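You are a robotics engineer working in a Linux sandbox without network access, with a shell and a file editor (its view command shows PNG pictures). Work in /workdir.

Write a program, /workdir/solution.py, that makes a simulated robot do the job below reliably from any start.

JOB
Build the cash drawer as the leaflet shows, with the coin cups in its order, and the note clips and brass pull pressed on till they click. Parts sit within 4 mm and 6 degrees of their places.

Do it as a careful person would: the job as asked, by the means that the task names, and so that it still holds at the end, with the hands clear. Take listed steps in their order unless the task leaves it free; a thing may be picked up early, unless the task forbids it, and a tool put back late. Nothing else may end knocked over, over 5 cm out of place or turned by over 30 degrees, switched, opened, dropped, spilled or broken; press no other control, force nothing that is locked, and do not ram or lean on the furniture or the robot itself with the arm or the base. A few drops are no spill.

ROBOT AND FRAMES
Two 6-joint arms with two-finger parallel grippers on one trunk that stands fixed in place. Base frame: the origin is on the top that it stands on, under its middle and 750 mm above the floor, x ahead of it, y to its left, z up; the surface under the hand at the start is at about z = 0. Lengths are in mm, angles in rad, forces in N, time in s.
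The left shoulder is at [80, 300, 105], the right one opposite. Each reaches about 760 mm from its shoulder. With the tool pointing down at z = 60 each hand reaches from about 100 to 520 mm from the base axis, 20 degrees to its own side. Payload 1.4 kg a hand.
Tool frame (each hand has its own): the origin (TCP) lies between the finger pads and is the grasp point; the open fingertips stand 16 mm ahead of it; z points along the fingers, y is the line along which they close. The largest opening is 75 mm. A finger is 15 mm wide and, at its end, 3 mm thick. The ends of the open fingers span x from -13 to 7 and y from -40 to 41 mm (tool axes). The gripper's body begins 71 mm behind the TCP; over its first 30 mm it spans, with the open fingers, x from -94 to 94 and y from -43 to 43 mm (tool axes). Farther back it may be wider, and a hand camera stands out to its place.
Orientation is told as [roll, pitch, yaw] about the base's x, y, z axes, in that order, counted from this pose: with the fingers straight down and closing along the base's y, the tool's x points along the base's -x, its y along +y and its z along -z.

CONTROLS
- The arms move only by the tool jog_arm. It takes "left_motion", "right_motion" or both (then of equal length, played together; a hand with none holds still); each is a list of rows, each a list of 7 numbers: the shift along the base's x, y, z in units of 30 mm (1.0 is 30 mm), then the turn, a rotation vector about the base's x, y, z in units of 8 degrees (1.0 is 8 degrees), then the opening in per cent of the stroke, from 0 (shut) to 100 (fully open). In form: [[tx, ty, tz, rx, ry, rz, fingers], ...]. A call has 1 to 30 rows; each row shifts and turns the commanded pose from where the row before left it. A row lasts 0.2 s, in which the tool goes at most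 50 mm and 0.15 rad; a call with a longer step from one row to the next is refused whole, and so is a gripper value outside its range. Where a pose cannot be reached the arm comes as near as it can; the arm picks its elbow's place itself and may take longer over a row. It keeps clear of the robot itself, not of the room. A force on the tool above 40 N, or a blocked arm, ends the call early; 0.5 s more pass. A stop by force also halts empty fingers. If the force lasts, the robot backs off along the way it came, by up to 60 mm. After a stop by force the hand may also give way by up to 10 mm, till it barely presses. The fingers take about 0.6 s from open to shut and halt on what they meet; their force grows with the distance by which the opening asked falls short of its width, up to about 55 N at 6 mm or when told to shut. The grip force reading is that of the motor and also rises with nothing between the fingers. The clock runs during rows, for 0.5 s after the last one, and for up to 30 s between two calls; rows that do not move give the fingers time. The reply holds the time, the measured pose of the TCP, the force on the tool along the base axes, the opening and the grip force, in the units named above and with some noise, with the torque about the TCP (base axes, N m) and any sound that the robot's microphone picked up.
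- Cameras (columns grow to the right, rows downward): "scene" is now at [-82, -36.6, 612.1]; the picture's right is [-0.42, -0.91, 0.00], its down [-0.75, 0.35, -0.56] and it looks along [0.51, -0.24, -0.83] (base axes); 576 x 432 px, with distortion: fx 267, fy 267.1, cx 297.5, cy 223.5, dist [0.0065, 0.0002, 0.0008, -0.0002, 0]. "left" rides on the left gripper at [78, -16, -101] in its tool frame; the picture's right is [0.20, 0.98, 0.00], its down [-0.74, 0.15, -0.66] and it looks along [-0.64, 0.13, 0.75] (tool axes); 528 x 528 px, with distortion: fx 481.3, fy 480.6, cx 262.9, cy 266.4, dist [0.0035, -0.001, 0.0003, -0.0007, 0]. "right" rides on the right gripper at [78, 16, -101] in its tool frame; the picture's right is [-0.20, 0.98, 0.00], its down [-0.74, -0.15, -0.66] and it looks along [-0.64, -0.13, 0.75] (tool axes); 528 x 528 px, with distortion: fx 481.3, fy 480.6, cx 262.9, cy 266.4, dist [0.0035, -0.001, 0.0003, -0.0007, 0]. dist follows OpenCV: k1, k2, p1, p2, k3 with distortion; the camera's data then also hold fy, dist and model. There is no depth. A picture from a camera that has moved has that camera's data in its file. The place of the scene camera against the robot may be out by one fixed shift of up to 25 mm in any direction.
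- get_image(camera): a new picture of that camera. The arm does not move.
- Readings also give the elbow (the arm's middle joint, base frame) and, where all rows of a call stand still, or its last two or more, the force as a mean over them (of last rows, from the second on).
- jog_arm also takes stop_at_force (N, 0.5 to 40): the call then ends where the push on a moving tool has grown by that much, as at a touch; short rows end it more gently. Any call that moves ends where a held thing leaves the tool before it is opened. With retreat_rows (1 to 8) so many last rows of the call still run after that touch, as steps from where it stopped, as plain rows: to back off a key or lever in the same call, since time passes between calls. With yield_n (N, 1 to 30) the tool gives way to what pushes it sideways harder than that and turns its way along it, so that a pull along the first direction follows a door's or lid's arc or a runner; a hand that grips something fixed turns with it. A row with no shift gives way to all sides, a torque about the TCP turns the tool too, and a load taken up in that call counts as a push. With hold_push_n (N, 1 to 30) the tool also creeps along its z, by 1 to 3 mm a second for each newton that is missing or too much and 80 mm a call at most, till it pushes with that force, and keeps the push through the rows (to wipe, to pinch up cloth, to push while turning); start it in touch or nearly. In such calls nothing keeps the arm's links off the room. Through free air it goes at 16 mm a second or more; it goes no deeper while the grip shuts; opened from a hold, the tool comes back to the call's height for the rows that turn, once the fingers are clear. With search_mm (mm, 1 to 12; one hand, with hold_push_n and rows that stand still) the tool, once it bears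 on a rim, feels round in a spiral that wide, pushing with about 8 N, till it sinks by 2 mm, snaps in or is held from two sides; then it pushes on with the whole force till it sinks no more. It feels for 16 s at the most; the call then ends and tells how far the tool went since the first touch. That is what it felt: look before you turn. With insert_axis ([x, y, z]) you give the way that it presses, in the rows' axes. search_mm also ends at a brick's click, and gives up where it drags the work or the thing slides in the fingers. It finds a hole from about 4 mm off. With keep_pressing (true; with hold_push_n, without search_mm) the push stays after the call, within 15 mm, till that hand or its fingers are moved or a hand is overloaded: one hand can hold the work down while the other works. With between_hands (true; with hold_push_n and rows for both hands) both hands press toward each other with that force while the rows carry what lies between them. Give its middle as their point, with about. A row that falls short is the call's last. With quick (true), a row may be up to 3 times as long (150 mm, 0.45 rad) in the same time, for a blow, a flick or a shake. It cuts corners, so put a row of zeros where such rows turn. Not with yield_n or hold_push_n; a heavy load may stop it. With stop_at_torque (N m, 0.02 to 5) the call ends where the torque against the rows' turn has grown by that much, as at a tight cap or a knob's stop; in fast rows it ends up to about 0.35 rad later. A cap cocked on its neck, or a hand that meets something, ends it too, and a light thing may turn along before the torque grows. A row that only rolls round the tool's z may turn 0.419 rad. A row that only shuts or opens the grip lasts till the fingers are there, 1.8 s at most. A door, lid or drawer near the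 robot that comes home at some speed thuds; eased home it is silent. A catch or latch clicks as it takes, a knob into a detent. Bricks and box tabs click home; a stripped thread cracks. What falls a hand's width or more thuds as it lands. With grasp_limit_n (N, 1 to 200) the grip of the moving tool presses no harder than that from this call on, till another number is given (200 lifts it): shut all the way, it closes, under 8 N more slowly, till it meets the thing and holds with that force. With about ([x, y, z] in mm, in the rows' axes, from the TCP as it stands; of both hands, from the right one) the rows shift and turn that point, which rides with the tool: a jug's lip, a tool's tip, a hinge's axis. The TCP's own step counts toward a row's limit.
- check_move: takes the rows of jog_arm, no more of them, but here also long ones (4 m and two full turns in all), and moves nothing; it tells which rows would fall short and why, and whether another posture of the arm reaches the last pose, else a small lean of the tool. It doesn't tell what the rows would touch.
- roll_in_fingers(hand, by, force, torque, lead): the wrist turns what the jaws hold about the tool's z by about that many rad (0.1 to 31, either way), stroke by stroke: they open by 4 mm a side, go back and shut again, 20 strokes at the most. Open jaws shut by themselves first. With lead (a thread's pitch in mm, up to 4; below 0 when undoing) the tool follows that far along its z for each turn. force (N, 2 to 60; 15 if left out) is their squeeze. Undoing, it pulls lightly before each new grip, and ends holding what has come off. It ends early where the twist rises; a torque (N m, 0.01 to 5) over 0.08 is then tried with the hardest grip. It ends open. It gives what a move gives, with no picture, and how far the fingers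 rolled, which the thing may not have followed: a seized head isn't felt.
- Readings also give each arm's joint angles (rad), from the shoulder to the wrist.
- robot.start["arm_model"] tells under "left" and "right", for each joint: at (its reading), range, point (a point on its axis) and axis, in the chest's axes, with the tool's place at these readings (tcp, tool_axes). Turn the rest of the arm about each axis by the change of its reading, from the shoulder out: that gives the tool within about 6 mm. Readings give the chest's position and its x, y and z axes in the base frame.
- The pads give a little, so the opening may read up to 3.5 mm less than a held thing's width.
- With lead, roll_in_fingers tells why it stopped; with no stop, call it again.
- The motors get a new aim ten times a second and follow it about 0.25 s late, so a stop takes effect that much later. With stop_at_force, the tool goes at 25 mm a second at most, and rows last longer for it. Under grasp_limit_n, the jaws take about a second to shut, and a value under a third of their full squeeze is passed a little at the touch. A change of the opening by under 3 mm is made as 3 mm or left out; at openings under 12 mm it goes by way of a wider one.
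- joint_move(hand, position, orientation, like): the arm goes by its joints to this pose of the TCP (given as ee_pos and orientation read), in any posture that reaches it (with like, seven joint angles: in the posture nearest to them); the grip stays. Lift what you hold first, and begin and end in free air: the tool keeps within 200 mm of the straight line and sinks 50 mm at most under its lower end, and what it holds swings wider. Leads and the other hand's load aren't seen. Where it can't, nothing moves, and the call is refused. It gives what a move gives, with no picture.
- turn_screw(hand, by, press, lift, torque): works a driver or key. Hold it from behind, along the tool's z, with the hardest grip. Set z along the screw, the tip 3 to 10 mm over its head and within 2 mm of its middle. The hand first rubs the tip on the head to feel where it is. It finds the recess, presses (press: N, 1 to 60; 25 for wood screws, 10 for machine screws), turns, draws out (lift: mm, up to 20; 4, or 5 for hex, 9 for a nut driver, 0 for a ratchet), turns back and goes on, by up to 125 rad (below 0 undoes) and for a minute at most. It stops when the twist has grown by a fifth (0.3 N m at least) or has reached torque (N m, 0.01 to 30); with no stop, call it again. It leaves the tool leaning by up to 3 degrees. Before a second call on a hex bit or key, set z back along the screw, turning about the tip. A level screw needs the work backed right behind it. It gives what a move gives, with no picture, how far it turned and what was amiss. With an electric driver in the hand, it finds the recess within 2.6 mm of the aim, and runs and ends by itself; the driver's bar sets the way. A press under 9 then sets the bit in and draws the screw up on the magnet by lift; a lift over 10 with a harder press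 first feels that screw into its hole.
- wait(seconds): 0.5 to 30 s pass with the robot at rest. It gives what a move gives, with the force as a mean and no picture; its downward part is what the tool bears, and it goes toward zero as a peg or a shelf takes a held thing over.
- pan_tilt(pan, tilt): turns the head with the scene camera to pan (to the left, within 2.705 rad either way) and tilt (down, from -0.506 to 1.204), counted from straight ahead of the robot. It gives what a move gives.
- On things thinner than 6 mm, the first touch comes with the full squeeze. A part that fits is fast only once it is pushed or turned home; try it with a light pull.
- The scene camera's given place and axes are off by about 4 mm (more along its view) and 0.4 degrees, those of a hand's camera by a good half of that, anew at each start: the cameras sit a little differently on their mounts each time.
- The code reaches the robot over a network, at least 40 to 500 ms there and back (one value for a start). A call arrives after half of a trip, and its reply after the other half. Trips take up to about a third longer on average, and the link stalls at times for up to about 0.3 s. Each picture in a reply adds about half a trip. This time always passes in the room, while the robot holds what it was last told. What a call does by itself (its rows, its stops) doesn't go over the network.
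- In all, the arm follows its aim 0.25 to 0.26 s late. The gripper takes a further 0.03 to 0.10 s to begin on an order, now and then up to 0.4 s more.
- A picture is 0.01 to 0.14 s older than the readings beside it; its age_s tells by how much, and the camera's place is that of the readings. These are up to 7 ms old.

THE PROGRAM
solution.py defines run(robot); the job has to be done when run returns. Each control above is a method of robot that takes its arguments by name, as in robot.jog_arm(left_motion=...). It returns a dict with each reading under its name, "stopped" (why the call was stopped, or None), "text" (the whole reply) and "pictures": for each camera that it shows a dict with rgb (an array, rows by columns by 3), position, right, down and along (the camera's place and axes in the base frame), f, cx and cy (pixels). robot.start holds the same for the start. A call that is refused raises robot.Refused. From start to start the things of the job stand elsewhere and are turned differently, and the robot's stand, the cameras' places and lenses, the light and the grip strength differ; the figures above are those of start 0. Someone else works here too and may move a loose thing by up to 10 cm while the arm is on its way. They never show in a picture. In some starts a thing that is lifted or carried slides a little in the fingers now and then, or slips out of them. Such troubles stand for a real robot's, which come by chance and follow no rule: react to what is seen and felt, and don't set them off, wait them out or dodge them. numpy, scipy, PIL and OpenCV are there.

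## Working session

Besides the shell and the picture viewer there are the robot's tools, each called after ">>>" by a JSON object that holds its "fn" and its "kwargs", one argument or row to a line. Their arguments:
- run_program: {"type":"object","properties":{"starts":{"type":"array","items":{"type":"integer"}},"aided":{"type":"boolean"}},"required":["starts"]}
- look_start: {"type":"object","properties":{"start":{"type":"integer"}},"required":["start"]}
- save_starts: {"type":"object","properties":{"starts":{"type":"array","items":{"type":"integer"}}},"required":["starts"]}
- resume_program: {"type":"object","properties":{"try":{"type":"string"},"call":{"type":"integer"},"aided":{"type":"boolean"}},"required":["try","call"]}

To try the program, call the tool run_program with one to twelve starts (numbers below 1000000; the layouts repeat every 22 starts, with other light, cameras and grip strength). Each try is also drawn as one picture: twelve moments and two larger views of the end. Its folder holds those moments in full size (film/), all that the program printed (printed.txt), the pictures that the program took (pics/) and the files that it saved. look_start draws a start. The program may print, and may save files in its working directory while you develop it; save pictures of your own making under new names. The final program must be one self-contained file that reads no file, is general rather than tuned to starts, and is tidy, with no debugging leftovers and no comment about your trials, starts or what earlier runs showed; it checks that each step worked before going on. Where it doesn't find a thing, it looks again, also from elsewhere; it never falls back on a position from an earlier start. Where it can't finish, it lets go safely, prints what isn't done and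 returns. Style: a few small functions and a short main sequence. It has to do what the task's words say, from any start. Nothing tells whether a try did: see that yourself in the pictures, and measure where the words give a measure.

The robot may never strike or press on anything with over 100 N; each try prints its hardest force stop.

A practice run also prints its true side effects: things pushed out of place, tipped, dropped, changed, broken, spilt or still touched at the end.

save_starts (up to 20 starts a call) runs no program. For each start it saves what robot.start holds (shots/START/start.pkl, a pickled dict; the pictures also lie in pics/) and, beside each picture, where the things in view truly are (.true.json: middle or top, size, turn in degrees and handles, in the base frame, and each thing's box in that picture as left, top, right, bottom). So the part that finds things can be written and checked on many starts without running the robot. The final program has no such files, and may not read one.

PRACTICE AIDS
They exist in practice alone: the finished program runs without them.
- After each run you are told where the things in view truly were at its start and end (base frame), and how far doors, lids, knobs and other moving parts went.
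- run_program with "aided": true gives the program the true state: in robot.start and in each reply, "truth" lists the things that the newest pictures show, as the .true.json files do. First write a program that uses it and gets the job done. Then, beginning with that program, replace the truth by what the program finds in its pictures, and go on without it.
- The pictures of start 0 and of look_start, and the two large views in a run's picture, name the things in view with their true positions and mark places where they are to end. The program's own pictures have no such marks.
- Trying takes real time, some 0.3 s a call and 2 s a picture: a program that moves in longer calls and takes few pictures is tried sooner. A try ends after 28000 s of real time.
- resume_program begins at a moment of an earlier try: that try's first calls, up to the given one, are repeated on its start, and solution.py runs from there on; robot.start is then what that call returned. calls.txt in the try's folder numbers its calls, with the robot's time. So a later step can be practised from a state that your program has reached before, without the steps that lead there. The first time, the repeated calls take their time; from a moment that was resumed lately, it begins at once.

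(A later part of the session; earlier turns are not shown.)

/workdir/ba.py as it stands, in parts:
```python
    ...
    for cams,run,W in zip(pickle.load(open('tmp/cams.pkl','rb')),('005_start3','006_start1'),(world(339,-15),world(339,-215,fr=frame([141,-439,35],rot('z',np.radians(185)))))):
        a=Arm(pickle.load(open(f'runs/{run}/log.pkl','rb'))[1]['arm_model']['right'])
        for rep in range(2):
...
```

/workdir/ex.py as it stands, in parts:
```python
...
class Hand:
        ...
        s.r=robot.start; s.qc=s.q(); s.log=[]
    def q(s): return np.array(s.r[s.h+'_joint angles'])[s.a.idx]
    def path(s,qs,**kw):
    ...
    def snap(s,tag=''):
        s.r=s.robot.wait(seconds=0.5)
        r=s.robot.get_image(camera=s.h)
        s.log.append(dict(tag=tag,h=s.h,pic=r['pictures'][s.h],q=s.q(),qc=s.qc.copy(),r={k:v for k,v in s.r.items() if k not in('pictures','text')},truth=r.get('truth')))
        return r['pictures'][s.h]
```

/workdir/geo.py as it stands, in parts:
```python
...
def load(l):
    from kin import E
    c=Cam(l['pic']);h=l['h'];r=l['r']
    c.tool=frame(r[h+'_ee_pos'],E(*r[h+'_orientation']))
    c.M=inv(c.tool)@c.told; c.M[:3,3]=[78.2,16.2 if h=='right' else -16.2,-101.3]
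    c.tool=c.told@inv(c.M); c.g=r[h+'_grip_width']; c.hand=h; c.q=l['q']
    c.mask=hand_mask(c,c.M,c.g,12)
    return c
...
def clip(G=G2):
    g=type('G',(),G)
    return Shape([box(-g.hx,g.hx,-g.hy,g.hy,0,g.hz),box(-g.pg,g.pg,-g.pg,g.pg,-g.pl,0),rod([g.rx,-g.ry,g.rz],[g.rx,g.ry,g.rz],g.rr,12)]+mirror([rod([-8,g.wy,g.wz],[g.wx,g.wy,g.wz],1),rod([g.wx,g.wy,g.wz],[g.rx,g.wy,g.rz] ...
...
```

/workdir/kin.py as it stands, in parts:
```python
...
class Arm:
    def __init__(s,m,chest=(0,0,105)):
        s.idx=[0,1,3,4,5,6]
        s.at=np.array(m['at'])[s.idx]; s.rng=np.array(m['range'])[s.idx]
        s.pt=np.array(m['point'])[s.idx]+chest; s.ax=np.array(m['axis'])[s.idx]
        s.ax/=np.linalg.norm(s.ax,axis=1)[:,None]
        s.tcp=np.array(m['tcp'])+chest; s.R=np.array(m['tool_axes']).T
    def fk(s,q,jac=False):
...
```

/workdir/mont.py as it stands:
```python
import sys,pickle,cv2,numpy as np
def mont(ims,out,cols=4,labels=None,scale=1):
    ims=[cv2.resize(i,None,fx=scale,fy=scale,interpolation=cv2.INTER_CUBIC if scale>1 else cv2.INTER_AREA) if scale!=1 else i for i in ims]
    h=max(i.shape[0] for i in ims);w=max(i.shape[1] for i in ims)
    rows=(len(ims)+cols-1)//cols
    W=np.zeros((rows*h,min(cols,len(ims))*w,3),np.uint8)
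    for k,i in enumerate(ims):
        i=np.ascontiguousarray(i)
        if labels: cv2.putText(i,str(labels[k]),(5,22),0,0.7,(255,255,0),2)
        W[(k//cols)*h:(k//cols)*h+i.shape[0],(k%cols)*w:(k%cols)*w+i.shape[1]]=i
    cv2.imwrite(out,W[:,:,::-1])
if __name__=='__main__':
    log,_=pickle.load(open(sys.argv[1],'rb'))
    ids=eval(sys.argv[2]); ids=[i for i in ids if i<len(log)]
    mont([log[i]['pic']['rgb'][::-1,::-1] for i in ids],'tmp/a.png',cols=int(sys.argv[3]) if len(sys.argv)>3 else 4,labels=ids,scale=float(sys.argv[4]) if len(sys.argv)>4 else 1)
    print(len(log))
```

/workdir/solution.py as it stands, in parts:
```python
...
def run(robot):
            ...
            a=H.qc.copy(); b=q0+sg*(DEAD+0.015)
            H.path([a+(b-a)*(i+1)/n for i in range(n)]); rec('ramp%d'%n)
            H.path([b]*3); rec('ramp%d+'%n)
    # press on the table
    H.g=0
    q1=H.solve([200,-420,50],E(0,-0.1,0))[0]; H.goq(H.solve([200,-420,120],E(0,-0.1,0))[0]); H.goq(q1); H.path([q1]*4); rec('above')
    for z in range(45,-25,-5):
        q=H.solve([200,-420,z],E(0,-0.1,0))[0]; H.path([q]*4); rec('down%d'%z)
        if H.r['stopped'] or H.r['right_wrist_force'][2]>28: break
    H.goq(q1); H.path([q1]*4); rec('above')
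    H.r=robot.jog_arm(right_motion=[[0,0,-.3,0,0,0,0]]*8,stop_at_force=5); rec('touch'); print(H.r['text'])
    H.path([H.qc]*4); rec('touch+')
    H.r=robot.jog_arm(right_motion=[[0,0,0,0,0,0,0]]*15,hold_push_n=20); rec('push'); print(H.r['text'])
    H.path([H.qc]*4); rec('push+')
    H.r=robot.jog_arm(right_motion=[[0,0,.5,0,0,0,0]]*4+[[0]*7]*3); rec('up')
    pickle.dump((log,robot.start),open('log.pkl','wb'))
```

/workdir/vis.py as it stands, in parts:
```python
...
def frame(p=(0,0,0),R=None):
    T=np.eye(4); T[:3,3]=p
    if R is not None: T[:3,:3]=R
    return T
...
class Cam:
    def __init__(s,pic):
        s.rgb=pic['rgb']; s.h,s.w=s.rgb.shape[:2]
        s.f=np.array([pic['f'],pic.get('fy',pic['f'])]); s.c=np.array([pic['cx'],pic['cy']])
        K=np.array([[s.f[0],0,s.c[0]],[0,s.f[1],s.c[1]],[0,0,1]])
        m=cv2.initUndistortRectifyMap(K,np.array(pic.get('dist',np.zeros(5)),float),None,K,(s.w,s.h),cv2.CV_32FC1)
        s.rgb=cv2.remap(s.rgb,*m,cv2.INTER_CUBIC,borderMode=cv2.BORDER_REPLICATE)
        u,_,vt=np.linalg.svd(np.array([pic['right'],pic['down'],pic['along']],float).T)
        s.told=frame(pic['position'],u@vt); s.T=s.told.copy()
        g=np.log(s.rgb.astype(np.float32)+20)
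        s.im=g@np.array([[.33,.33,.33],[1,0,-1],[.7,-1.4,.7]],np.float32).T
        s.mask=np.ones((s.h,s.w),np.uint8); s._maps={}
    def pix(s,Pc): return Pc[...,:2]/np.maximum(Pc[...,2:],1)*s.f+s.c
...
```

View /workdir/tmp/a.png

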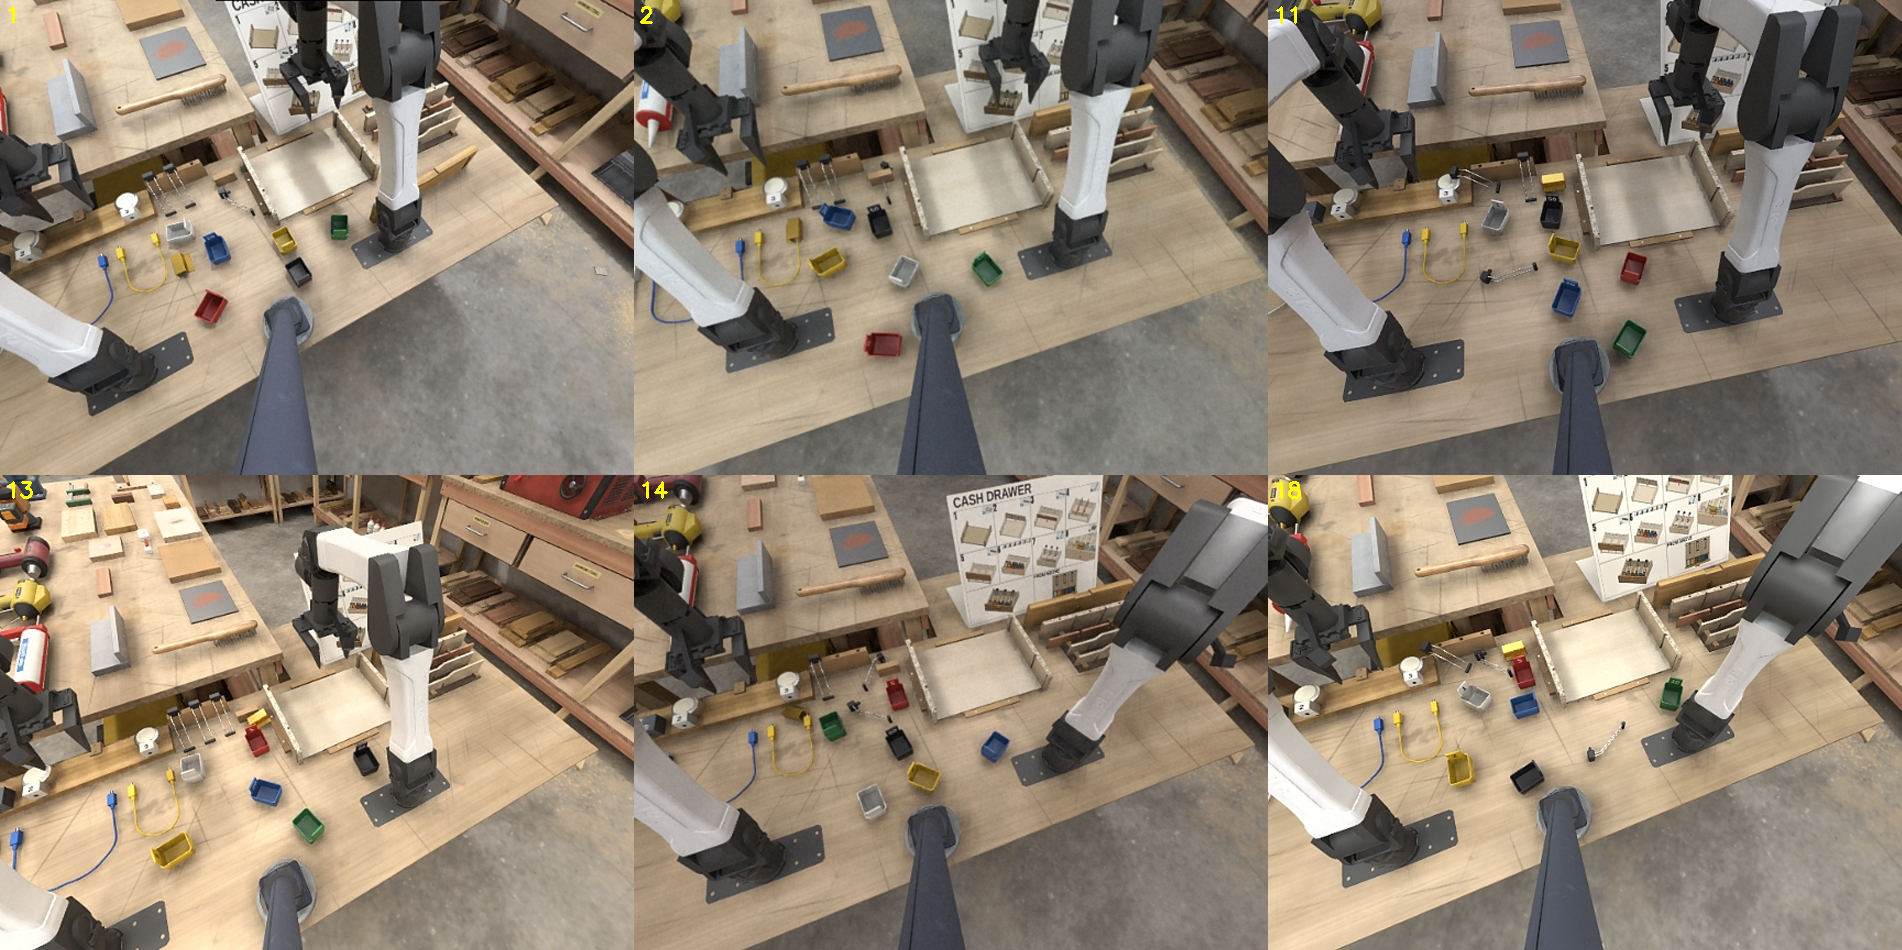

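```bash
cd /workdir; cat > src/a_geometry.py <<'EOF'
"""Builds the cash drawer of the leaflet with two arms.

Every thing is a solid model whose edges are matched to the camera pictures. One Kalman filter
holds the places of all things, the cameras and the errors of the arms. Lengths are in mm.
"""
import itertools

import cv2
import numpy as np
from scipy.spatial import ConvexHull, cKDTree
from scipy.spatial.transform import Rotation


class Trouble(Exception):
    """A step did not work."""


# ---------------------------------------------------------------- poses and solids

def pose(x=0, y=0, z=0, roll=0, pitch=0, yaw=0):
    """A 4x4 pose from a place and angles in degrees."""
    T = np.eye(4)
    T[:3, :3] = Rotation.from_euler('xyz', [roll, pitch, yaw], degrees=True).as_matrix()
    T[:3, 3] = x, y, z
    return T


def from_twist(twist):
    """Poses from shifts and rotation vectors."""
    twist = np.array(twist, float)
    T = np.broadcast_to(np.eye(4), twist.shape[:-1] + (4, 4)).copy()
    T[..., :3, :3] = Rotation.from_rotvec(twist[..., 3:]).as_matrix()
    T[..., :3, 3] = twist[..., :3]
    return T


def to_twist(T):
    return np.r_[T[:3, 3], Rotation.from_matrix(T[:3, :3]).as_rotvec()]


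def inv(T):
    return np.linalg.inv(T)


def apply(T, points):
    return np.asarray(points, float) @ np.swapaxes(T[..., :3, :3], -1, -2) + T[..., None, :3, 3]


def skew(v):
    return np.cross(np.eye(3), v)


def adjoint(T):
    R = T[:3, :3]
    return np.block([[R, skew(T[:3, 3]) @ R], [np.zeros((3, 3)), R]])


def norm(v):
    return np.linalg.norm(v, axis=-1)


def box(x0, x1, y0, y1, z0, z1):
    return np.array(list(itertools.product((x0, x1), (y0, y1), (z0, z1))), float)


def rod(a, b, radius, sides=8):
    a, b = np.array(a, float), np.array(b, float)
    u, v = np.linalg.svd([b - a])[2][1:]
    turn = np.arange(sides)[:, None] * 2 * np.pi / sides
    ring = radius * (u * np.cos(turn) + v * np.sin(turn))
    return np.r_[a + ring, b + ring]


def mirrored(*solids):
    return [np.array(solid) * [1, side, 1] for solid in solids for side in (1, -1)]


class Shape:
    """A union of convex solids, with flat marks drawn on it."""

    def __init__(self, solids, marks=()):
        self.solids = [np.array(corners, float) for corners in solids]
        self.planes, edges = [], []
        for corners in self.solids:
            planes = ConvexHull(corners).equations
            planes = planes[np.unique(planes.round(3) + 0.0, axis=0, return_index=True)[1]]
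            on = (np.abs(corners @ planes[:, :3].T + planes[:, 3]) < 0.02).astype(int)
            self.planes.append(planes)
            edges += list(corners[np.argwhere(np.triu(on @ on.T, 1) >= 2)])
        self.solid_edges = len(edges)
        for mark in marks:
            edges += list(np.stack([mark, np.roll(mark, 1, axis=0)], axis=1))
        self.edges = np.array(edges, float)
        self.corners = np.vstack(self.solids)
        self.middle = (self.corners.min(0) + self.corners.max(0)) / 2
        self.radius = norm(self.corners - self.middle).max()
        self.skins = {}

    def edge_pieces(self, step):
        """Middles and half-lengths of pieces of the edges, and the edge that each is on."""
        start, run = self.edges[:, 0], self.edges[:, 1] - self.edges[:, 0]
        count = np.maximum(1, np.round(norm(run) / step)).astype(int)
        edge = np.repeat(np.arange(len(count)), count)
        share = (np.concatenate([np.arange(n) for n in count]) + 0.5) / count[edge]
        return start[edge] + run[edge] * share[:, None], (run / count[:, None])[edge] / 2, edge

    def skin(self, step):
        """Points all over the surface, about a step apart."""
        if step not in self.skins:
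            points = [self.corners]
            for corners in self.solids:
                for a, b, c in corners[ConvexHull(corners).simplices]:
                    n = int(max(norm([a - b, b - c, c - a])) / step * 1.5) + 1
                    i, j = np.nonzero(np.add.outer(np.arange(n + 1), np.arange(n + 1)) <= n)
                    points.append(a + np.outer(i / n, b - a) + np.outer(j / n, c - a))
            points = np.vstack(points)
            self.skins[step] = points[np.unique(np.floor(points / step), axis=0, return_index=True)[1]]
        return self.skins[step]
EOF
cat > src/b_parts.py <<'EOF'


# ---------------------------------------------------------------- the things of the job
# In each thing's own frame x points to the drawer's back, y to its left and z up.

def case_shape():
    def tail(z, x, neck, wide):
        return [[-103.5, 141 + s * neck, z] for s in (1, -1)] + [[x, 141 + s * wide, z] for s in (1, -1)]
    floor_and_cleats = [box(-103.5, 111.5, -140, 140, 0, 8), box(112.8, 127.8, -69.5, 69.5, 0, 11.5),
                        box(-119.5, -104.5, -69.5, 69.5, 0, 5.4)]
    return Shape(floor_and_cleats + mirrored(
        box(-103.5, 111.5, 140, 147, 0, 60), box(-103.5, -45.8, 135, 140, 8, 60),
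        box(-39.2, 86.65, 135, 140, 8, 60), box(99.35, 111.5, 135, 140, 8, 60),
        tail(0, -111.5, 4, 6) + tail(56, -111.5, 4, 6), tail(56, -111.5, 4, 6) + tail(60, -108.4, 2.4, 4.4),
        box(-68.3, 68.3, 148.1, 163.1, 0, 11.5)))


def back_shape():
    holes = [box(-3.15, 3.15, y - 3.15, y + 3.15, 26, 26)[[0, 2, 6, 4]] for y in (-92, 0, 92)]
    return Shape([box(-2.1, 6, -139, 139, -26, 26), box(-6, -2.1, -42.7, 42.7, -26, 26)]
                 + mirrored(box(-6, -2.1, 49.3, 139, -26, 26)), holes)


def rail_shape():
    return Shape([box(-3, 3, -139, 139, -17, -0.5), box(-3, 3, -42.5, 42.5, -0.5, 17)]
                 + mirrored(box(-3, 3, 49.5, 139, -0.5, 17)))


def divider_shape():
    crest = [[x, y, z] for x, z in ((-28, 11), (96.5, 11), (96.5, 23), (-12, 23)) for y in (-3, 3)]
    return Shape([box(-96.5, -39.55, -3, 3, -23, -5.7), box(-32.45, 96.5, -3, 3, -23, -5.7),
                  box(-96.5, 96.5, -3, 3, -5.7, 11), crest])


def front_shape():
    sockets = [box(9, 9, y - 4.5, y + 4.5, -35, 19)[[0, 1, 3, 2]] for y in (-141, 141)]
    keyhole = rod([-9, 0, 5], [-10, 0, 5], 9, 12)[:12]
    return Shape([box(-9, 9, -158, 158, -35, 30)] + mirrored(box(-9, 9, 25.7, 158, 30, 35)), sockets + [keyhole])


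def cup_shape():
    def ring(a, b, cut, z):
        half = np.array([[a, b - cut, z], [a - cut, b, z], [cut - a, b, z], [-a, b - cut, z]])
        return np.r_[half, half * [-1, -1, 1]]
    rings = [ring(28, 21, 3, 30), ring(26, 19, 2, 30), ring(26.7, 19, 3, 0), ring(24.7, 17, 2, 0)]
    walls = [np.vstack([r[[i - 1, i]] for r in rings]) for i in range(8)]
    return Shape(walls + [box(25, 28, -14.2, 14.2, 30, 54)])


def clip_shape():
    return Shape([box(-7, 7, -12.7, 12.7, 0, 16), box(-2.8, 2.8, -2.8, 2.8, -10, 0),
                  rod([-81, -12.8, -48], [-81, 12.8, -48], 4, 12)]
                 + mirrored(rod([-7, 9, 6.6], [-21, 9, 6.6], 1, 4), rod([-21, 9, 6.6], [-81, 9, -48], 1, 4)))


def pull_shape():
    return Shape([box(-11.6, 11.6, -25, 25, 0, 2.2), box(9.2, 11.6, -25, 25, -16.3, 0),
                  box(-11.6, -9.2, -25, 25, -14.1, 0), box(-24, -9.2, -25, 25, -16.3, -14.1)])


def finger_solids(opening, grow=0.0):
    def section(z, x0, x1, inner, outer):
        return [[x, opening / 2 + y, z] for x in (x0 - grow, x1 + grow) for y in (inner - grow / 4, outer + grow)]
    cuts = [section(15 + grow, -5, 5.6, 0, 2), section(-14.5, -26, 6, 0, 6.6),
            section(-51, -55, 6.3, 2, 21.5), section(-70, -68, 6.3, 2, 24)]
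    return mirrored(*(a + b for a, b in zip(cuts, cuts[1:])))


CASE, BACK, RAIL, DIVIDER, FRONT = case_shape(), back_shape(), rail_shape(), divider_shape(), front_shape()
CUP, CLIP, PULL = cup_shape(), clip_shape(), pull_shape()
RACK = Shape([box(-109, 109, -95, 95, 0, 6)] + mirrored(box(-105, 105, 71, 85, 6, 16)))
HOLDER = Shape([box(-7, 7, -70, 70, 0, 51), box(-58, -42, -134.5, -79.5, 0, 30)])
HAND = Shape([box(-94, 94, -43, 43, -101, -71), box(-94, 110, -50, 50, -190, -101)])
EOF
cat > src/c_arm.py <<'EOF'


# ---------------------------------------------------------------- the filter

class Filter:
    """Kalman filter over small corrections to all poses and calibrations."""

    SIZE = 240

    def __init__(self):
        self.x, self.cov, self.used = np.zeros(self.SIZE), np.zeros((self.SIZE, self.SIZE)), 0

    def add(self, sigma):
        slots = slice(self.used, self.used + len(sigma))
        self.used = slots.stop
        self.reset(slots, np.diag(np.square(sigma)))
        return slots

    def reset(self, slots, cov):
        self.x[slots] = self.cov[slots] = self.cov[:, slots] = 0
        self.cov[slots, slots] = cov

    def fade(self, slots, keep, sigma):
        """Lets a passing error forget its past."""
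        self.x[slots] *= keep
        self.cov[slots] *= keep
        self.cov[:, slots] *= keep
        self.cov[slots, slots] += np.eye(slots.stop - slots.start) * sigma ** 2 * (1 - keep ** 2)


def spread(sigma, about=np.eye(4)):
    """Covariance of a pose from doubts (mm, degrees) along the axes of a frame that rides on it."""
    A = adjoint(about) * np.r_[sigma[:3], np.radians(sigma[3:])]
    return A @ A.T


class Node:
    """An estimated pose, in the world or on a parent."""

    def __init__(self, kalman):
        self.kalman, self.slots = kalman, kalman.add(np.zeros(6))
        self.base, self.parent = np.eye(4), None

    def put(self, local, cov, parent=None):
        self.base, self.parent = local, parent
        self.kalman.reset(self.slots, cov)
        return self

    def doubt(self, cov):
        self.kalman.cov[self.slots, self.slots] += cov

    @property
    def local(self):
        return self.base @ from_twist(self.kalman.x[self.slots])

    @property
    def pose(self):
        return self.parent.pose @ self.local if self.parent else self.local

    def jacobian(self):
        J = adjoint(inv(self.local)) @ self.parent.jacobian() if self.parent else np.zeros((6, Filter.SIZE))
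        J[:, self.slots] += np.eye(6)
        return J


# ---------------------------------------------------------------- the arms

JOINTS = [0, 1, 3, 4, 5, 6]
STIFFNESS = np.array([80, 80, 80, 10, 10, 10]) * 1000.0
TOOL_DOWN = pose(pitch=180)
PLAY = 0.0025


def picture_pose(picture):
    u, _, v = np.linalg.svd(np.array([picture[key] for key in ('right', 'down', 'along')], float).T)
    T = pose(*picture['position'])
    T[:3, :3] = u @ v
    return T


class Arm:
    """Kinematics, calibration and motion of one arm. `q` is read, `command` is what was asked."""

    def __init__(self, robot, side, kalman):
        self.robot, self.side, self.kalman = robot, side, kalman
        model, chest = robot.start['arm_model'][side], np.array(robot.start['chest position'])
        self.home, self.limits, axes, points = (np.array(model[key])[JOINTS] for key in ('at', 'range', 'axis', 'point'))
        self.axes, self.points = axes / norm(axes)[:, None], points + chest
        self.screws = np.zeros((6, 4, 4))
        for screw, axis, point in zip(self.screws, self.axes, self.points):
            screw[:3] = np.c_[skew(axis), np.cross(point, axis)]
        self.tool = pose(*(model['tcp'] + chest))
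        self.tool[:3, :3] = Rotation.from_matrix(np.transpose(model['tool_axes'])).as_matrix()
        self.usual = np.array([0, 0.3, 1.5, 1.25, 1.57, 0])
        self.shift, self.offset = kalman.add([18, 18, 12]), kalman.add([0.02, 0.02, 0.03, 0.06, 0.05, 0.05])
        self.scale, self.play = kalman.add([0.004, 0.012, 0.008, 0.008, 0.004, 0.004]), kalman.add([PLAY] * 6)
        self.friction, self.sense = np.array([5, 12, 12, 11, 11, 10]) / 1000, np.zeros(6)
        self.q, self.load = self.home, None
        self.read(robot.start)
        self.command, self.grip = self.q, self.width / 0.75
        self.mount = inv(self.forward(self.q, raw=True)) @ picture_pose(robot.start['pictures'][side])
        self.camera = Node(kalman).put(self.mount, spread([1.5, 1.5, 2, 0.25, 0.25, 0.25]), self)

    def chain(self, q, raw=False):
        """Tool poses, joint axes and points on them; with the calibration unless raw."""
        x = self.kalman.x * (not raw)
        turn = q + x[self.offset] + x[self.play] + x[self.scale] * (q - self.usual) - self.home
        T, axes, points = pose(*x[self.shift]), [], []
        for j, screw in enumerate(self.screws):
            angle = turn[..., j, None, None]
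            T = T @ (np.eye(4) + np.sin(angle) * screw + (1 - np.cos(angle)) * (screw @ screw))
            axes.append(T[..., :3, :3] @ self.axes[j])
            points.append(T[..., :3, :3] @ self.points[j] + T[..., :3, 3])
        return T @ self.tool, np.stack(axes, -2), np.stack(points, -2)

    def forward(self, q, raw=False):
        return self.chain(q, raw)[0]

    def rates(self, q, raw=False):
        """Tool poses, and the tool's speed and spin for each joint."""
        T, axes, points = self.chain(q, raw)
        return T, np.concatenate([np.cross(axes, T[..., None, :3, 3] - points), axes], -1).swapaxes(-1, -2)

    @property
    def pose(self):
        return self.forward(self.q)

    def jacobian(self):
        T, rates = self.rates(self.q)
        J = np.zeros((6, Filter.SIZE))
        J[:3, self.shift] = np.eye(3)
        J[:, self.offset] = J[:, self.play] = rates
        J[:, self.scale] = rates * (self.q - self.usual)
        return np.kron(np.eye(2), T[:3, :3].T) @ J

    def first_guess(self, T):
        q = np.broadcast_to(self.usual, T.shape[:-2] + (6,)).copy()
        wrist = T[..., :3, 3] - 165 * T[..., :3, 2] - self.points[0]
        q[..., 0] = np.arctan2(wrist[..., 1], wrist[..., 0]) * self.axes[0, 2]
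        R = inv(self.forward(q)) @ T
        twist = np.arctan2(R[..., 1, 0] - R[..., 0, 1], R[..., 0, 0] + R[..., 1, 1])
        q[..., 5] = twist * (self.axes[5] @ self.tool[:3, 2])
        return q

    def solve(self, T, q=None, margin=0.025, lever=200, raw=False):
        """Joint angles nearest to tool poses, and the miss in mm; a radian counts as `lever` mm."""
        q = self.first_guess(T) if q is None else np.broadcast_to(q, T.shape[:-2] + (6,))
        low, high = self.limits[:, 0] + margin, self.limits[:, 1] - margin
        for _ in range(16):
            now, J = self.rates(q, raw)
            turn = np.cross(now[..., :3, :3], T[..., :3, :3], axis=-2).sum(-1) / 2
            error = np.concatenate([T[..., :3, 3] - now[..., :3, 3], turn * lever], -1)[..., None]
            J[..., 3:, :] *= lever
            free = np.ones(q.shape, bool)
            for _ in range(2):
                A = (J * free[..., None, :]).swapaxes(-1, -2)
                step = np.linalg.solve(A @ A.swapaxes(-1, -2) + np.eye(6) * lever ** 2 / 400, A @ error)[..., 0]
                free &= ~((q >= high) & (step > 0) | (q <= low) & (step < 0))
            q = np.clip(q + step / np.maximum(1, np.abs(step).max(-1, keepdims=True) / 0.45), low, high)
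            if np.abs(step).max() < 1e-4:
                break
        miss = self.forward(q, raw) - T
        return q, np.sqrt((miss[..., :3, 3] ** 2).sum(-1) + (miss[..., :3, :3] ** 2).sum((-1, -2)) * lever ** 2 / 2)

    def read(self, reply):
        told = pose(*reply[self.side + '_ee_pos'], *np.degrees(reply[self.side + '_orientation'])) @ TOOL_DOWN
        q = self.solve(told, np.array(reply[self.side + '_joint angles'])[JOINTS], margin=-0.2, raw=True)[0]
        self.kalman.fade(self.play, np.exp(-np.abs(q - self.q).sum() / 1.2), PLAY)
        self.q, self.width = q, reply[self.side + '_grip_width']
        self.force = np.array(reply[self.side + '_wrist_force'])

    def send(self, commands, **options):
        """Plays joint commands as rows and returns the replies' text."""
        text = ''
        for first in range(0, len(commands), 30):
            batch = np.clip(commands[first:first + 30], *self.limits.T)
            T = self.forward(np.vstack([self.command, batch]), raw=True)
            turns = Rotation.from_matrix(T[1:, :3, :3] @ T[:-1, :3, :3].swapaxes(1, 2)).as_rotvec(degrees=True)
            rows = np.c_[np.diff(T[:, :3, 3], axis=0) / 30, turns / 8, np.full(len(batch), self.grip)]
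            reply = self.robot.jog_arm(**{self.side + '_motion': rows.tolist()}, **options)
            self.read(reply)
            self.command, text = batch[-1], text + reply['text']
            if reply['stopped'] or 'fell short' in reply['text']:
                self.command = self.q
                raise Trouble(f'the {self.side} arm was stopped: {reply["stopped"]}')
        return text

    def follow(self, way, speed=40, force=np.zeros(3), still=1):
        """Moves through joint angles, at most `speed` mm a row, leading each joint by its friction."""
        way = np.vstack([self.q, way])
        T = self.forward(way)
        steps = np.diff(way, axis=0)
        rows = np.maximum(norm(np.diff(T[:, :3, 3], axis=0)) / speed, norm(steps) / min(0.1, speed / 300))
        clock = np.r_[0, np.cumsum(rows + 1e-9)]
        count = int(clock[-1]) + 2
        share = np.arange(1, count + 1) / count
        ease = min(1.0, 2.5 / count) / (2 * np.pi)
        times = (share - ease * np.sin(2 * np.pi * share)) * clock[-1]
        path = np.array([np.interp(times, clock, angles) for angles in way.T]).T
        commands = []
        for q, step in zip(path, steps[np.clip(np.searchsorted(clock, times) - 1, 0, len(steps) - 1)]):
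            self.sense = np.where(np.abs(step) > 0.0015, np.sign(step), self.sense)
            commands.append(q + self.sense * self.friction + self.rates(q)[1][:3].T @ force / STIFFNESS)
        return self.send(self.evened(commands + commands[-1:] * still))

    def evened(self, commands):
        """Splits steps that are too long for a row."""
        out = [self.command]
        for q in commands:
            shift = norm(np.diff(self.forward(np.array([out[-1], q]), raw=True)[:, :3, 3], axis=0))[0]
            turn = norm(self.rates(q, raw=True)[1][3:] @ (q - out[-1]))
            out += list(np.linspace(out[-1], q, int(max(shift / 45, turn / 0.135)) + 2)[1:])
        return np.array(out[1:])

    def line(self, T, speed=20, **options):
        """Moves the tool straight to a pose, or as near as the joints allow."""
        start = self.pose
        shift, turn = T[:3, 3] - start[:3, 3], to_twist(inv(start) @ T)[3:]
        share = np.linspace(0, 1, int(max(norm(shift) / 12, norm(turn) / 0.1)) + 2)[1:, None]
        poses = start @ from_twist(share * np.r_[0, 0, 0, turn])
        poses[:, :3, 3] += share * shift
        return self.follow(self.solve(poses, self.q, margin=0.012, lever=100)[0], speed, **options)

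    def settle(self, T, within=0.7, tries=4):
        """Nudges the joints till the tool reads as at the pose; true if it does."""
        goal = self.solve(T, self.q, margin=0.012, lever=100)[0]
        for attempt in range(tries + 1):
            error = goal - self.q
            miss = self.rates(self.q)[1] @ error * [1, 1, 1, 120, 120, 120]
            if norm(miss) < within or attempt == tries:
                return norm(miss) < within
            sense = np.where(np.abs(error) > 0.0012, np.sign(error), self.sense)
            lead = self.command - self.q
            lead = np.where(sense == self.sense, lead, lead + (sense - self.sense) * self.friction)
            command = np.where(np.abs(error) > 0.0012, goal + lead, self.command)
            self.sense = sense
            self.send(self.evened([(self.command + command) / 2, command, command]))

    def open(self, width):
        """Sets the opening in mm and waits for the fingers."""
        self.grip = float(np.clip(width / 0.75, 0, 100))
        self.send([self.command] * 5)
EOF
```

```text
(no output)
```

```bash
cd /workdir; python - <<'EOF'
s=open('src/c_arm.py').read()
s=s.replace("""            self.sense = np.where(np.abs(step) > 0.0015, np.sign(step), self.sense)
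            commands.append(q + self.sense * self.friction + self.rates(q)[1][:3].T @ force / STIFFNESS)
""","""            self.sense = np.sign(step) * (np.ptp(way, axis=0) > 0.002)
            commands.append(q + self.sense * self.friction + self.rates(q)[1][:3].T @ force / STIFFNESS)
""").replace("""        commands = []
        for q, step""","""        commands, force = [], force + [0, 0, self.load.kind.weight if self.load else 0]
        for q, step""")
open('src/c_arm.py','w').write(s)
EOF
cat > src/d_vision.py <<'EOF'


# ---------------------------------------------------------------- pictures

DIRECTIONS = 12
LOG_COLOUR = np.array([[0.33, 0.33, 0.33], [1, 0, -1], [0.7, -1.4, 0.7]], np.float32)


class Outline(SimpleNamespace):
    """Pieces of visible edges: points and runs in the camera's frame, pixels, normals, weights."""


class View:
    """An undistorted picture. `scene` lists what is in it, as (node, shape) pairs."""

    def __init__(self, picture, camera, scene):
        self.camera, self.scene, self.maps = camera, scene, {}
        self.focal = np.array([picture['f'], picture.get('fy', picture['f'])])
        self.centre = np.array([picture['cx'], picture['cy']])
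        self.size = np.array(picture['rgb'].shape[1::-1])
        K = np.c_[np.r_[np.diag(self.focal), [[0, 0]]], np.r_[self.centre, 1]]
        grid = cv2.initUndistortRectifyMap(K, np.array(picture.get('dist', np.zeros(5))), None, K, self.size, cv2.CV_32FC1)
        self.rgb = cv2.remap(picture['rgb'], *grid, cv2.INTER_CUBIC, borderMode=cv2.BORDER_REPLICATE)
        self.colour = np.log(self.rgb.astype(np.float32) + 20) @ LOG_COLOUR.T
        self.open = np.ones(self.size[::-1], np.uint8)

    def pixels(self, points):
        return points[..., :2] / np.maximum(points[..., 2:], 5) * self.focal + self.centre

    def project(self, points):
        return self.pixels(apply(inv(self.camera.pose), points))

    def rays(self, pixels):
        return np.c_[(pixels - self.centre) / self.focal, np.ones(len(pixels))]

    def on_level(self, pixels, z):
        """Where the rays of pixels meet a height."""
        T = self.camera.pose
        rays = self.rays(pixels) @ T[:3, :3].T
        return T[:3, 3] + rays * (z - T[2, 3]) / np.minimum(rays[:, 2:], -1e-3)

    def lookup(self, image, pixels):
        """Values of an image at pixels, zero outside it."""
        u, v = np.moveaxis(np.rint(pixels).astype(int), -1, 0)
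        inside = (u >= 0) & (v >= 0) & (u < self.size[0]) & (v < self.size[1])
        return image[v * inside, u * inside] * inside

    def paint(self, image, shape, T, value):
        for corners in shape.solids:
            points = apply(inv(self.camera.pose) @ T, corners)
            if points[:, 2].max() > 20:
                cv2.fillConvexPoly(image, cv2.convexHull(np.rint(self.pixels(points)).astype(np.int32)), value)
        return image

    def cast(self, placed, pixels):
        """Depth, normal and index of the nearest of (shape, pose) pairs under each pixel."""
        rays = self.rays(pixels)
        depth, normal, index = np.full(len(rays), 1e5), np.zeros((len(rays), 3)), np.full(len(rays), -1)
        for k, (shape, T) in enumerate(placed):
            for corners, planes in zip(shape.solids, shape.planes):
                points = apply(T, corners)
                if points[:, 2].max() < 5:
                    continue
                drawn = self.pixels(points)
                near = np.nonzero(((pixels >= drawn.min(0)) & (pixels <= drawn.max(0))).all(1) | (points[:, 2].min() < 5))[0]
                if not len(near):
                    continue
                normals = planes[:, :3] @ T[:3, :3].T
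                slope = rays[near] @ normals.T + 1e-12
                meet = (normals @ T[:3, 3] - planes[:, 3]) / slope
                entries = np.where(slope < 0, meet, -1e9)
                entry = entries.max(1)
                hit = (entry > 0) & (entry < np.where(slope < 0, 1e9, meet).min(1)) & (entry < depth[near])
                depth[near[hit]], normal[near[hit]], index[near[hit]] = entry[hit], normals[entries.argmax(1)[hit]], k
        return depth, normal, index

    def outline(self, bodies, piece=10, beyond=0):
        """The edges of bodies that should show; `beyond` widens the picture and sees through the robot."""
        to_camera = inv(self.camera.pose)
        scene = [(body, body.shape) for body in bodies]
        scene += [(node, shape) for node, shape in self.scene if node not in bodies and (not beyond or isinstance(node, Body))]
        placed = [(shape, to_camera @ node.pose) for node, shape in scene]
        columns = []
        for k, (shape, T) in enumerate(placed[:len(bodies)]):
            points, runs, edge = shape.edge_pieces(piece * np.median(norm(apply(T, shape.corners))) / self.focal[0])
            columns.append((points, apply(T, points), runs @ T[:3, :3].T, edge, np.full(len(edge), k), edge >= shape.solid_edges))
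        local, points, runs, edge, body, drawn = (np.concatenate(column) for column in zip(*columns))
        pixels = self.pixels(points)
        along = self.pixels(points + runs) - pixels
        keep = (points[:, 2] > 20) & (norm(along) > 0.8)
        keep &= ((pixels > 2 - beyond) & (pixels < self.size - 3 + beyond)).all(1) if beyond else self.lookup(self.open, pixels) > 0
        keep = np.nonzero(keep)[0]
        across = along[keep, ::-1] * [1, -1] / norm(along[keep])[:, None]
        probes = (pixels[keep] + np.array([0, -0.7, 0.7, -3, 3])[:, None, None] * across).reshape(-1, 2)
        depth, normal, index = self.cast(placed, probes)
        hits, normal = (self.rays(probes) * depth[:, None]).reshape(5, -1, 3), normal.reshape(5, -1, 3)
        index = index.reshape(5, -1)

        def differ(a, b):
            bent = ((normal[a] * normal[b]).sum(1) < 0.85) | (np.abs(((hits[a] - hits[b]) * normal[a]).sum(1)) > 1.2)
            return (index[a] != index[b]) | (index[a] >= 0) & bent
        shows = (hits[0, :, 2] > points[keep, 2] - 0.5) & (differ(1, 2) | drawn[keep]) & (index[1:3] == body[keep]).any(0)
        shows = np.nonzero(shows)[0]
        shows = shows[np.unique(np.c_[pixels[keep] / 2, np.abs(across[:, 0]) * 3][shows].round(), axis=0, return_index=True)[1]]
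        weight = np.minimum(1, norm(along[keep]) * 2 / piece) * np.where(differ(1, 3) | differ(2, 4), 0.3, 1)
        keep = keep[shows]
        return Outline(local=local[keep], points=points[keep], runs=runs[keep], pixels=pixels[keep], along=along[keep],
                       across=across[shows], weight=weight[shows], edge=edge[keep], body=body[keep])

    def edges_near(self, outline, reach):
        """Offsets and strengths of the four clearest picture edges across each piece."""
        steps = np.arange(-reach - 1.5, reach + 1.51, 0.5)
        grid = (outline.pixels[:, None, None] + steps[:, None, None] * outline.across[:, None, None]
                + np.linspace(-0.8, 0.8, 5)[:, None] * outline.along[:, None, None]).astype(np.float32)
        flat = grid.reshape(len(grid), -1, 2)
        colour = cv2.remap(self.colour, flat, None, cv2.INTER_LINEAR).reshape(*grid.shape[:3], 3).mean(2)
        usable = cv2.remap(self.open, flat, None, cv2.INTER_NEAREST).reshape(grid.shape[:3]).min(2)
        change = norm(colour[:, 4:] - colour[:, :-4]) * usable[:, 2:-2]
        a, b, c = change[:, :-2], change[:, 1:-1], change[:, 2:]
        strength = np.where((b > a) & (b >= c) & (a > 0) & (c > 0), b, 0)
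        offset = steps[3:-3] + 0.25 * (a - c) / np.minimum(a - 2 * b + c, -1e-9) * (strength > 0)
        best = np.argsort(-strength, axis=1)[:, :4]
        return np.take_along_axis(offset, best, 1), np.take_along_axis(strength, best, 1)

    def edge_maps(self, blur):
        """Edge strength by direction, spread over `blur` pixels and near zero on average."""
        if None not in self.maps:
            smooth = cv2.GaussianBlur(self.colour, (0, 0), 0.8)
            dx, dy = cv2.Sobel(smooth, -1, 1, 0, ksize=1), cv2.Sobel(smooth, -1, 0, 1, ksize=1)
            y, x = np.mgrid[-5:6, -5:6]
            maps = []
            for angle in np.arange(DIRECTIONS) * np.pi / DIRECTIONS:
                c, s = float(np.cos(angle)), float(np.sin(angle))
                kernel = np.exp(-((x * c + y * s) / 0.6) ** 2 / 2 - ((y * c - x * s) / 3) ** 2 / 2)
                maps.append(cv2.transform(cv2.filter2D(dx * c + dy * s, -1, kernel / kernel.sum()) ** 2, np.ones((1, 3))))
            maps = np.array(maps)
            self.maps[None] = maps / (maps + 0.005) * (maps / (maps.max(0) + 1e-9)) ** 3 * self.open
        if blur not in self.maps:
            usable, window, maps = self.open.astype(np.float32), (20 + 6 * blur,) * 2, []
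            for strength in self.maps[None]:
                strength = cv2.GaussianBlur(cv2.dilate(strength, np.ones((blur // 2 * 2 + 1,) * 2)), (0, 0), blur * 0.6)
                maps.append((strength - 0.7 * cv2.blur(strength * usable, window) / (cv2.blur(usable, window) + 1e-3)) * usable)
            self.maps[blur] = np.pad(maps, ((0, 0), (1, 1), (1, 1)))
        return self.maps[blur]

    def edge_score(self, outline, moves, blur):
        """How well an outline lies on picture edges after each of some moves in the camera's frame."""
        maps, count, scores = self.edge_maps(blur), len(outline.points), []
        ends = np.r_[outline.points, outline.points + outline.runs]
        ends = np.c_[ends, np.ones(2 * count)].T.astype(np.float32)
        lens = np.c_[np.r_[np.diag(self.focal), [[0, 0]]], np.r_[self.centre, 1], np.zeros(3)]
        for first in range(0, len(moves), 400):
            u, v, depth = ((lens @ moves[first:first + 400]).astype(np.float32) @ ends).swapaxes(0, 1)
            u, v = u / np.maximum(depth, 5), v / np.maximum(depth, 5)
            angle = np.arctan2(u[:, count:] - u[:, :count], v[:, :count] - v[:, count:])
            rows = np.clip(v[:, :count] + 1.5, 0, self.size[1] + 1).astype(int)
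            columns = np.clip(u[:, :count] + 1.5, 0, self.size[0] + 1).astype(int)
            scores.append(maps[np.rint(angle * (DIRECTIONS / np.pi)).astype(int) % DIRECTIONS, rows, columns] @ outline.weight)
        return np.concatenate(scores)

    def relative(self, body):
        """A body's pose in the camera's frame, and how its twist there depends on the filter's state."""
        T = inv(self.camera.pose) @ body.pose
        return T, adjoint(T) @ body.jacobian() - self.camera.jacobian()

    def slopes(self, outline):
        """Pixels across each piece for each part of a twist in the camera's frame."""
        scaled = outline.across * self.focal / outline.points[:, 2:]
        slope = np.c_[scaled, -(scaled * outline.points[:, :2]).sum(1) / outline.points[:, 2]]
        return np.c_[slope, np.cross(outline.points, slope)]


def anneal(score, size, blurs, first=3000, keep=40, children=25):
    """Maximises score(samples of a unit normal, blur), from coarse to fine."""
    random = np.random.default_rng(0)
    samples, step = np.r_[np.zeros((1, size)), random.normal(size=(first, size))], 0.35
    for blur in blurs:
        best = samples[np.argsort(-score(samples, blur))[:keep]]
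        jumps = random.normal(size=(keep, children, size)) * random.uniform(0.2, 1.3, (keep, children, 1)) * step
        samples, step = np.r_[best, (best[:, None] + jumps).reshape(-1, size)], step * 0.72
    return samples[score(samples, blurs[-1]).argmax()]


def coarse_state(view, bodies):
    """The filter state that best lays the bodies, taken as one, on the picture's edges."""
    kalman = view.camera.kalman
    outline = view.outline(bodies, piece=14, beyond=40)
    if len(outline.points) < 6:
        return kalman.x
    T, J = view.relative(bodies[np.bincount(outline.body, outline.weight).argmax()])
    cov, slopes = J @ kalman.cov @ J.T, view.slopes(outline)
    doubt = np.sqrt(np.percentile(((slopes @ cov) * slopes).sum(1), 75))
    if doubt < 2:
        return kalman.x
    pivot = pose(*outline.points.mean(0))
    J = adjoint(inv(pivot)) @ J
    root = np.linalg.cholesky(J @ kalman.cov @ J.T + np.eye(6) * 1e-10)

    def score(samples, blur):
        moves = pivot @ from_twist(samples @ root.T) @ inv(pivot)
        return view.edge_score(outline, moves, blur) - 0.25 * (samples ** 2).sum(1)
    best = anneal(score, 6, [blur for blur in (10, 10, 6, 6, 4, 4, 2, 2, 1, 1) if blur < doubt], int(min(4000, doubt * 200)))
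    return kalman.x + kalman.cov @ J.T @ np.linalg.solve(root.T, best)


def fit(view, bodies, least=0.4, roughness=0.2):
    """Corrects the filter by the edges of bodies. Returns each body's share of edges found and edges due.

    The correction is kept only if the share of all is at least `least`.
    """
    kalman = view.camera.kalman
    prior, support = kalman.x, {body: (0, 0) for body in bodies}
    kalman.x = coarse_state(view, bodies)
    for reach, gate in (6, 2.5), (4, 1.4), (3, 0.8):
        outline = view.outline(bodies)
        if outline.weight.sum() < 3:
            kalman.x = prior
            return support
        offsets, strengths = view.edges_near(outline, reach)
        strengths = strengths ** 2 / (strengths ** 2 + 0.06 ** 2) * np.sqrt(strengths / (strengths.max(1, keepdims=True) + 1e-9))
        shown, member = np.unique(outline.body, return_inverse=True)
        J = np.vstack([view.relative(bodies[k])[1] for k in shown])
        H = (np.eye(len(shown))[member][:, :, None] * view.slopes(outline)[:, None]).reshape(len(member), -1)
        _, edge, count = np.unique(outline.edge * 100 + member, return_inverse=True, return_counts=True)
        variance = gate ** 2 + np.minimum(count[edge], 8) * (roughness * view.focal[0] / outline.points[:, 2]) ** 2
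        cov, start, step = J @ kalman.cov @ J.T, J @ (kalman.x - prior), np.zeros(len(J))
        for width in np.linspace(1.5, 1, 6) * gate:
            odds = strengths * np.exp(-0.5 * ((offsets - (H @ step)[:, None]) / width) ** 2)
            found = odds.sum(1) / (odds.sum(1) + 0.15)
            weighted = H.T * found * outline.weight / variance
            gain = np.linalg.inv(np.eye(len(J)) + weighted @ H @ cov)
            pull = gain @ weighted @ ((odds * offsets).sum(1) / (odds.sum(1) + 1e-9) + H @ start)
            step = cov @ pull - start
        kalman.x = prior + kalman.cov @ J.T @ pull
    for k, body in enumerate(bodies):
        weight = outline.weight * (outline.body == k)
        support[body] = (weight @ found / max(weight.sum(), 1e-9), weight.sum())
    if np.average(found, weights=outline.weight) < least:
        kalman.x = prior
    else:
        link = kalman.cov @ J.T
        shrink = link @ gain @ weighted @ H @ link.T
        kalman.cov = kalman.cov - (shrink + shrink.T) / 2
    return support
EOF
sed -i 's/^import itertools$/import itertools\nfrom functools import lru_cache\nfrom types import SimpleNamespace/' src/a_geometry.py
python - <<'EOF'
import pickle,json,numpy as np
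for s in range(20):
    d=pickle.load(open(f'/workdir/shots/{s}/start.pkl','rb'))
    print(s,d['pictures']['scene']['position'],d['head pan, tilt'],d['right_ee_pos'],d['left_ee_pos'],d['chest position']) if s in(0,2,5,8,14,17) else 0
EOF
```

```text
0 [-82.  -36.6 612.1] [-0.438, 0.972] [398.2, -294.8, 121.2] [396.6, 295.0, 108.1] [0.1, -0.0, 105.0]
2 [-93.7 -20.  597.4] [-0.293, 1.161] [398.5, -294.8, 122.0] [397.9, 294.2, 114.5] [-0.1, 0.1, 105.2]
5 [-84.7 -21.5 604.6] [-0.279, 1.063] [160.4, -535.9, 122.5] [398.0, 294.4, 119.7] [-0.0, -0.1, 105.1]
8 [-92.1 -28.1 600.5] [-0.393, 1.117] [192.5, -628.0, 117.1] [396.6, 294.8, 114.8] [0.0, 0.1, 104.9]
14 [-86.2 -26.8 604.7] [-0.349, 1.061] [158.0, -539.3, 124.3] [397.6, 294.4, 117.9] [0.0, 0.0, 104.9]
17 [-90.1 -28.7 602.1] [-0.389, 1.094] [185.4, -627.8, 118.6] [396.9, 294.6, 106.8] [-0.0, -0.2, 105.1]
```

```bash
cd /workdir; cat old/t6.py; python - <<'EOF'
import pickle,numpy as np,cv2
from geo import *
from mont import mont
G,sets=pickle.load(open('tmp/ba3.pkl','rb'))
for S in sets: print(len(S['cams']),[c.hand for c in S['cams']][:1],[T[:3,3].round(1) for T in S['poses']])
cams=sets[0]['cams']
ims=[]
for c in cams[:6]:
    im=c.rgb.copy()
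    for x,z,col in ((520,100,(255,0,0)),(540,60,(0,255,0)),(560,100,(0,0,255))):
        P=np.array([[x,y,z] for y in range(100,600,10)]);Pc=apply(inv(c.T),P)
        for u in c.pix(Pc[Pc[:,2]>20]):cv2.circle(im,tuple(int(v) for v in u),2,col,-1)
    ims.append(im[::-1,::-1])
mont(ims,'tmp/a.png',cols=3,scale=.9)
EOF
```

```text
from ba import *
def P(x,y,z,yaw,R=np.eye(3)): return frame([x,y,z],rot('z',np.radians(yaw+90))@R)
log,st=pickle.load(open('runs/005_start3/log.pkl','rb'));a=Arm(st['arm_model']['left'])
cs=lambda G:case()
mk=[cs,holders]+[cup]*6+[clip]*3+[pull]
poses=[frame([339,-15,0])]*2+[P(323,330,0,-13),P(138,175,0,38),P(110,-30,0,-17),P(201,259,0,-103),P(455,172,0,77),P(315,192,0,-44)]+[P(464,y,52,-90) for y in(350,300,250)]+[P(180,91,16.5,29)@frame([7,0,0])]
W=[(m(G2),T) for m,T in zip(mk,poses)]
cams=[load(l) for l in log[17:]]
for c in cams:
    c.q,_=a.ik(c.tool[:3,3],c.tool[:3,:3],c.q,clip=False);c.ok=search_cam(c,W,(6,6,6,.04,.04,.04))
for rep in range(2):
    x,T=arm_fit(a,cams,[min(1,c.ok[0]*4) for c in cams]);print(x[:3],np.degrees(x[3:9]),x[9:12],np.degrees(x[12:]))
    for c in cams:
        c.T=T(c);s,_=search_cam(c,W,(1.5,1.5,1.5,.006,.006,.006));fit_cam(c,W);c._maps={}
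fl=[2,2,0,0,0,.02]
S0=dict(cams=cams,arm=a,makers=mk,poses=poses,free=[[0]*6]*2+[fl]*6+[[1,1,1,.02,.02,.03]]*3+[fl])
_,sets=pickle.load(open('tmp/ba2.pkl','rb'))
S1=dict(cams=sets[1]['cams'][7:12],makers=[cs,holders,clip,clip,clip],poses=[frame([339,-215,0])]*2+[P(464,y,52,-90) for y in(150,100)],free=[[0]*6]*2+[[1,1,1,.02,.02,.03]]*3)
best=[]
for sg in (1,-1):
  for yaw in (86,-94,-4,176):
    T=P(330,-7,13,yaw,rot('x',sg*np.pi/2))@frame([38,0,18]);c=S1['cams'][0];o=outline(c,[(clip(),inv(c.T)@T)],[0]);best.append((peaks(*profiles(c,o,6))[1][:,0].clip(0,.5).mean(),sg,yaw,T))
best.sort(key=lambda x:-x[0]);print([b[:3] for b in best]);S1['poses'].append(best[0][3])
bundle([S0,S1],G2,list(G2),None,sched=((12,5),(8,3),(8,2),(5,1.5),(4,1.2),(3,.8),(3,.8)))
ims=[]
for S,ids in((S0,(0,2,5,6,7,8,10,12)),(S1,(0,1,2,3))):
    sh=[m(G2) for m in S['makers']]
    for i in ids:
        c=S['cams'][i];o=outline(c,[(s,inv(c.T)@T) for s,T in zip(sh,S['poses'])],range(len(sh)),px=6);ims.append(draw(c,o,2)[300:1000,200:900])
    print([untwist(T).round(2) for T in S['poses']])
mont(ims,'tmp/a.png',scale=.68)
pickle.dump((G2,[{k:v for k,v in S.items() if k!='makers'} for S in (S0,S1)]),open('tmp/ba3.pkl','wb'))
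15 ['left'] [array([339., -15.,  -0.]), array([339., -15.,  -0.]), array([325.3, 330.9,   0. ]), array([138.9, 176.4,  -0. ]), array([110.1, -32.1,   0. ]), array([202. , 260.6,  -0. ]), array([455.7, 172. ,   0. ]), array([316.8, 192.3,   0. ]), array([466.2, 350.1,  51.3]), array([466.1, 300.2,  51.4]), array([466.1, 250.3,  51.2]), array([177.1,  95.8,  16.5])]
5 ['right'] [array([ 339., -215.,   -0.]), array([ 339., -215.,    0.]), array([466.2, 150. ,  50.5]), array([465.9, 100.3,  51.3]), array([371.4,   5.7,  12.6])]
```

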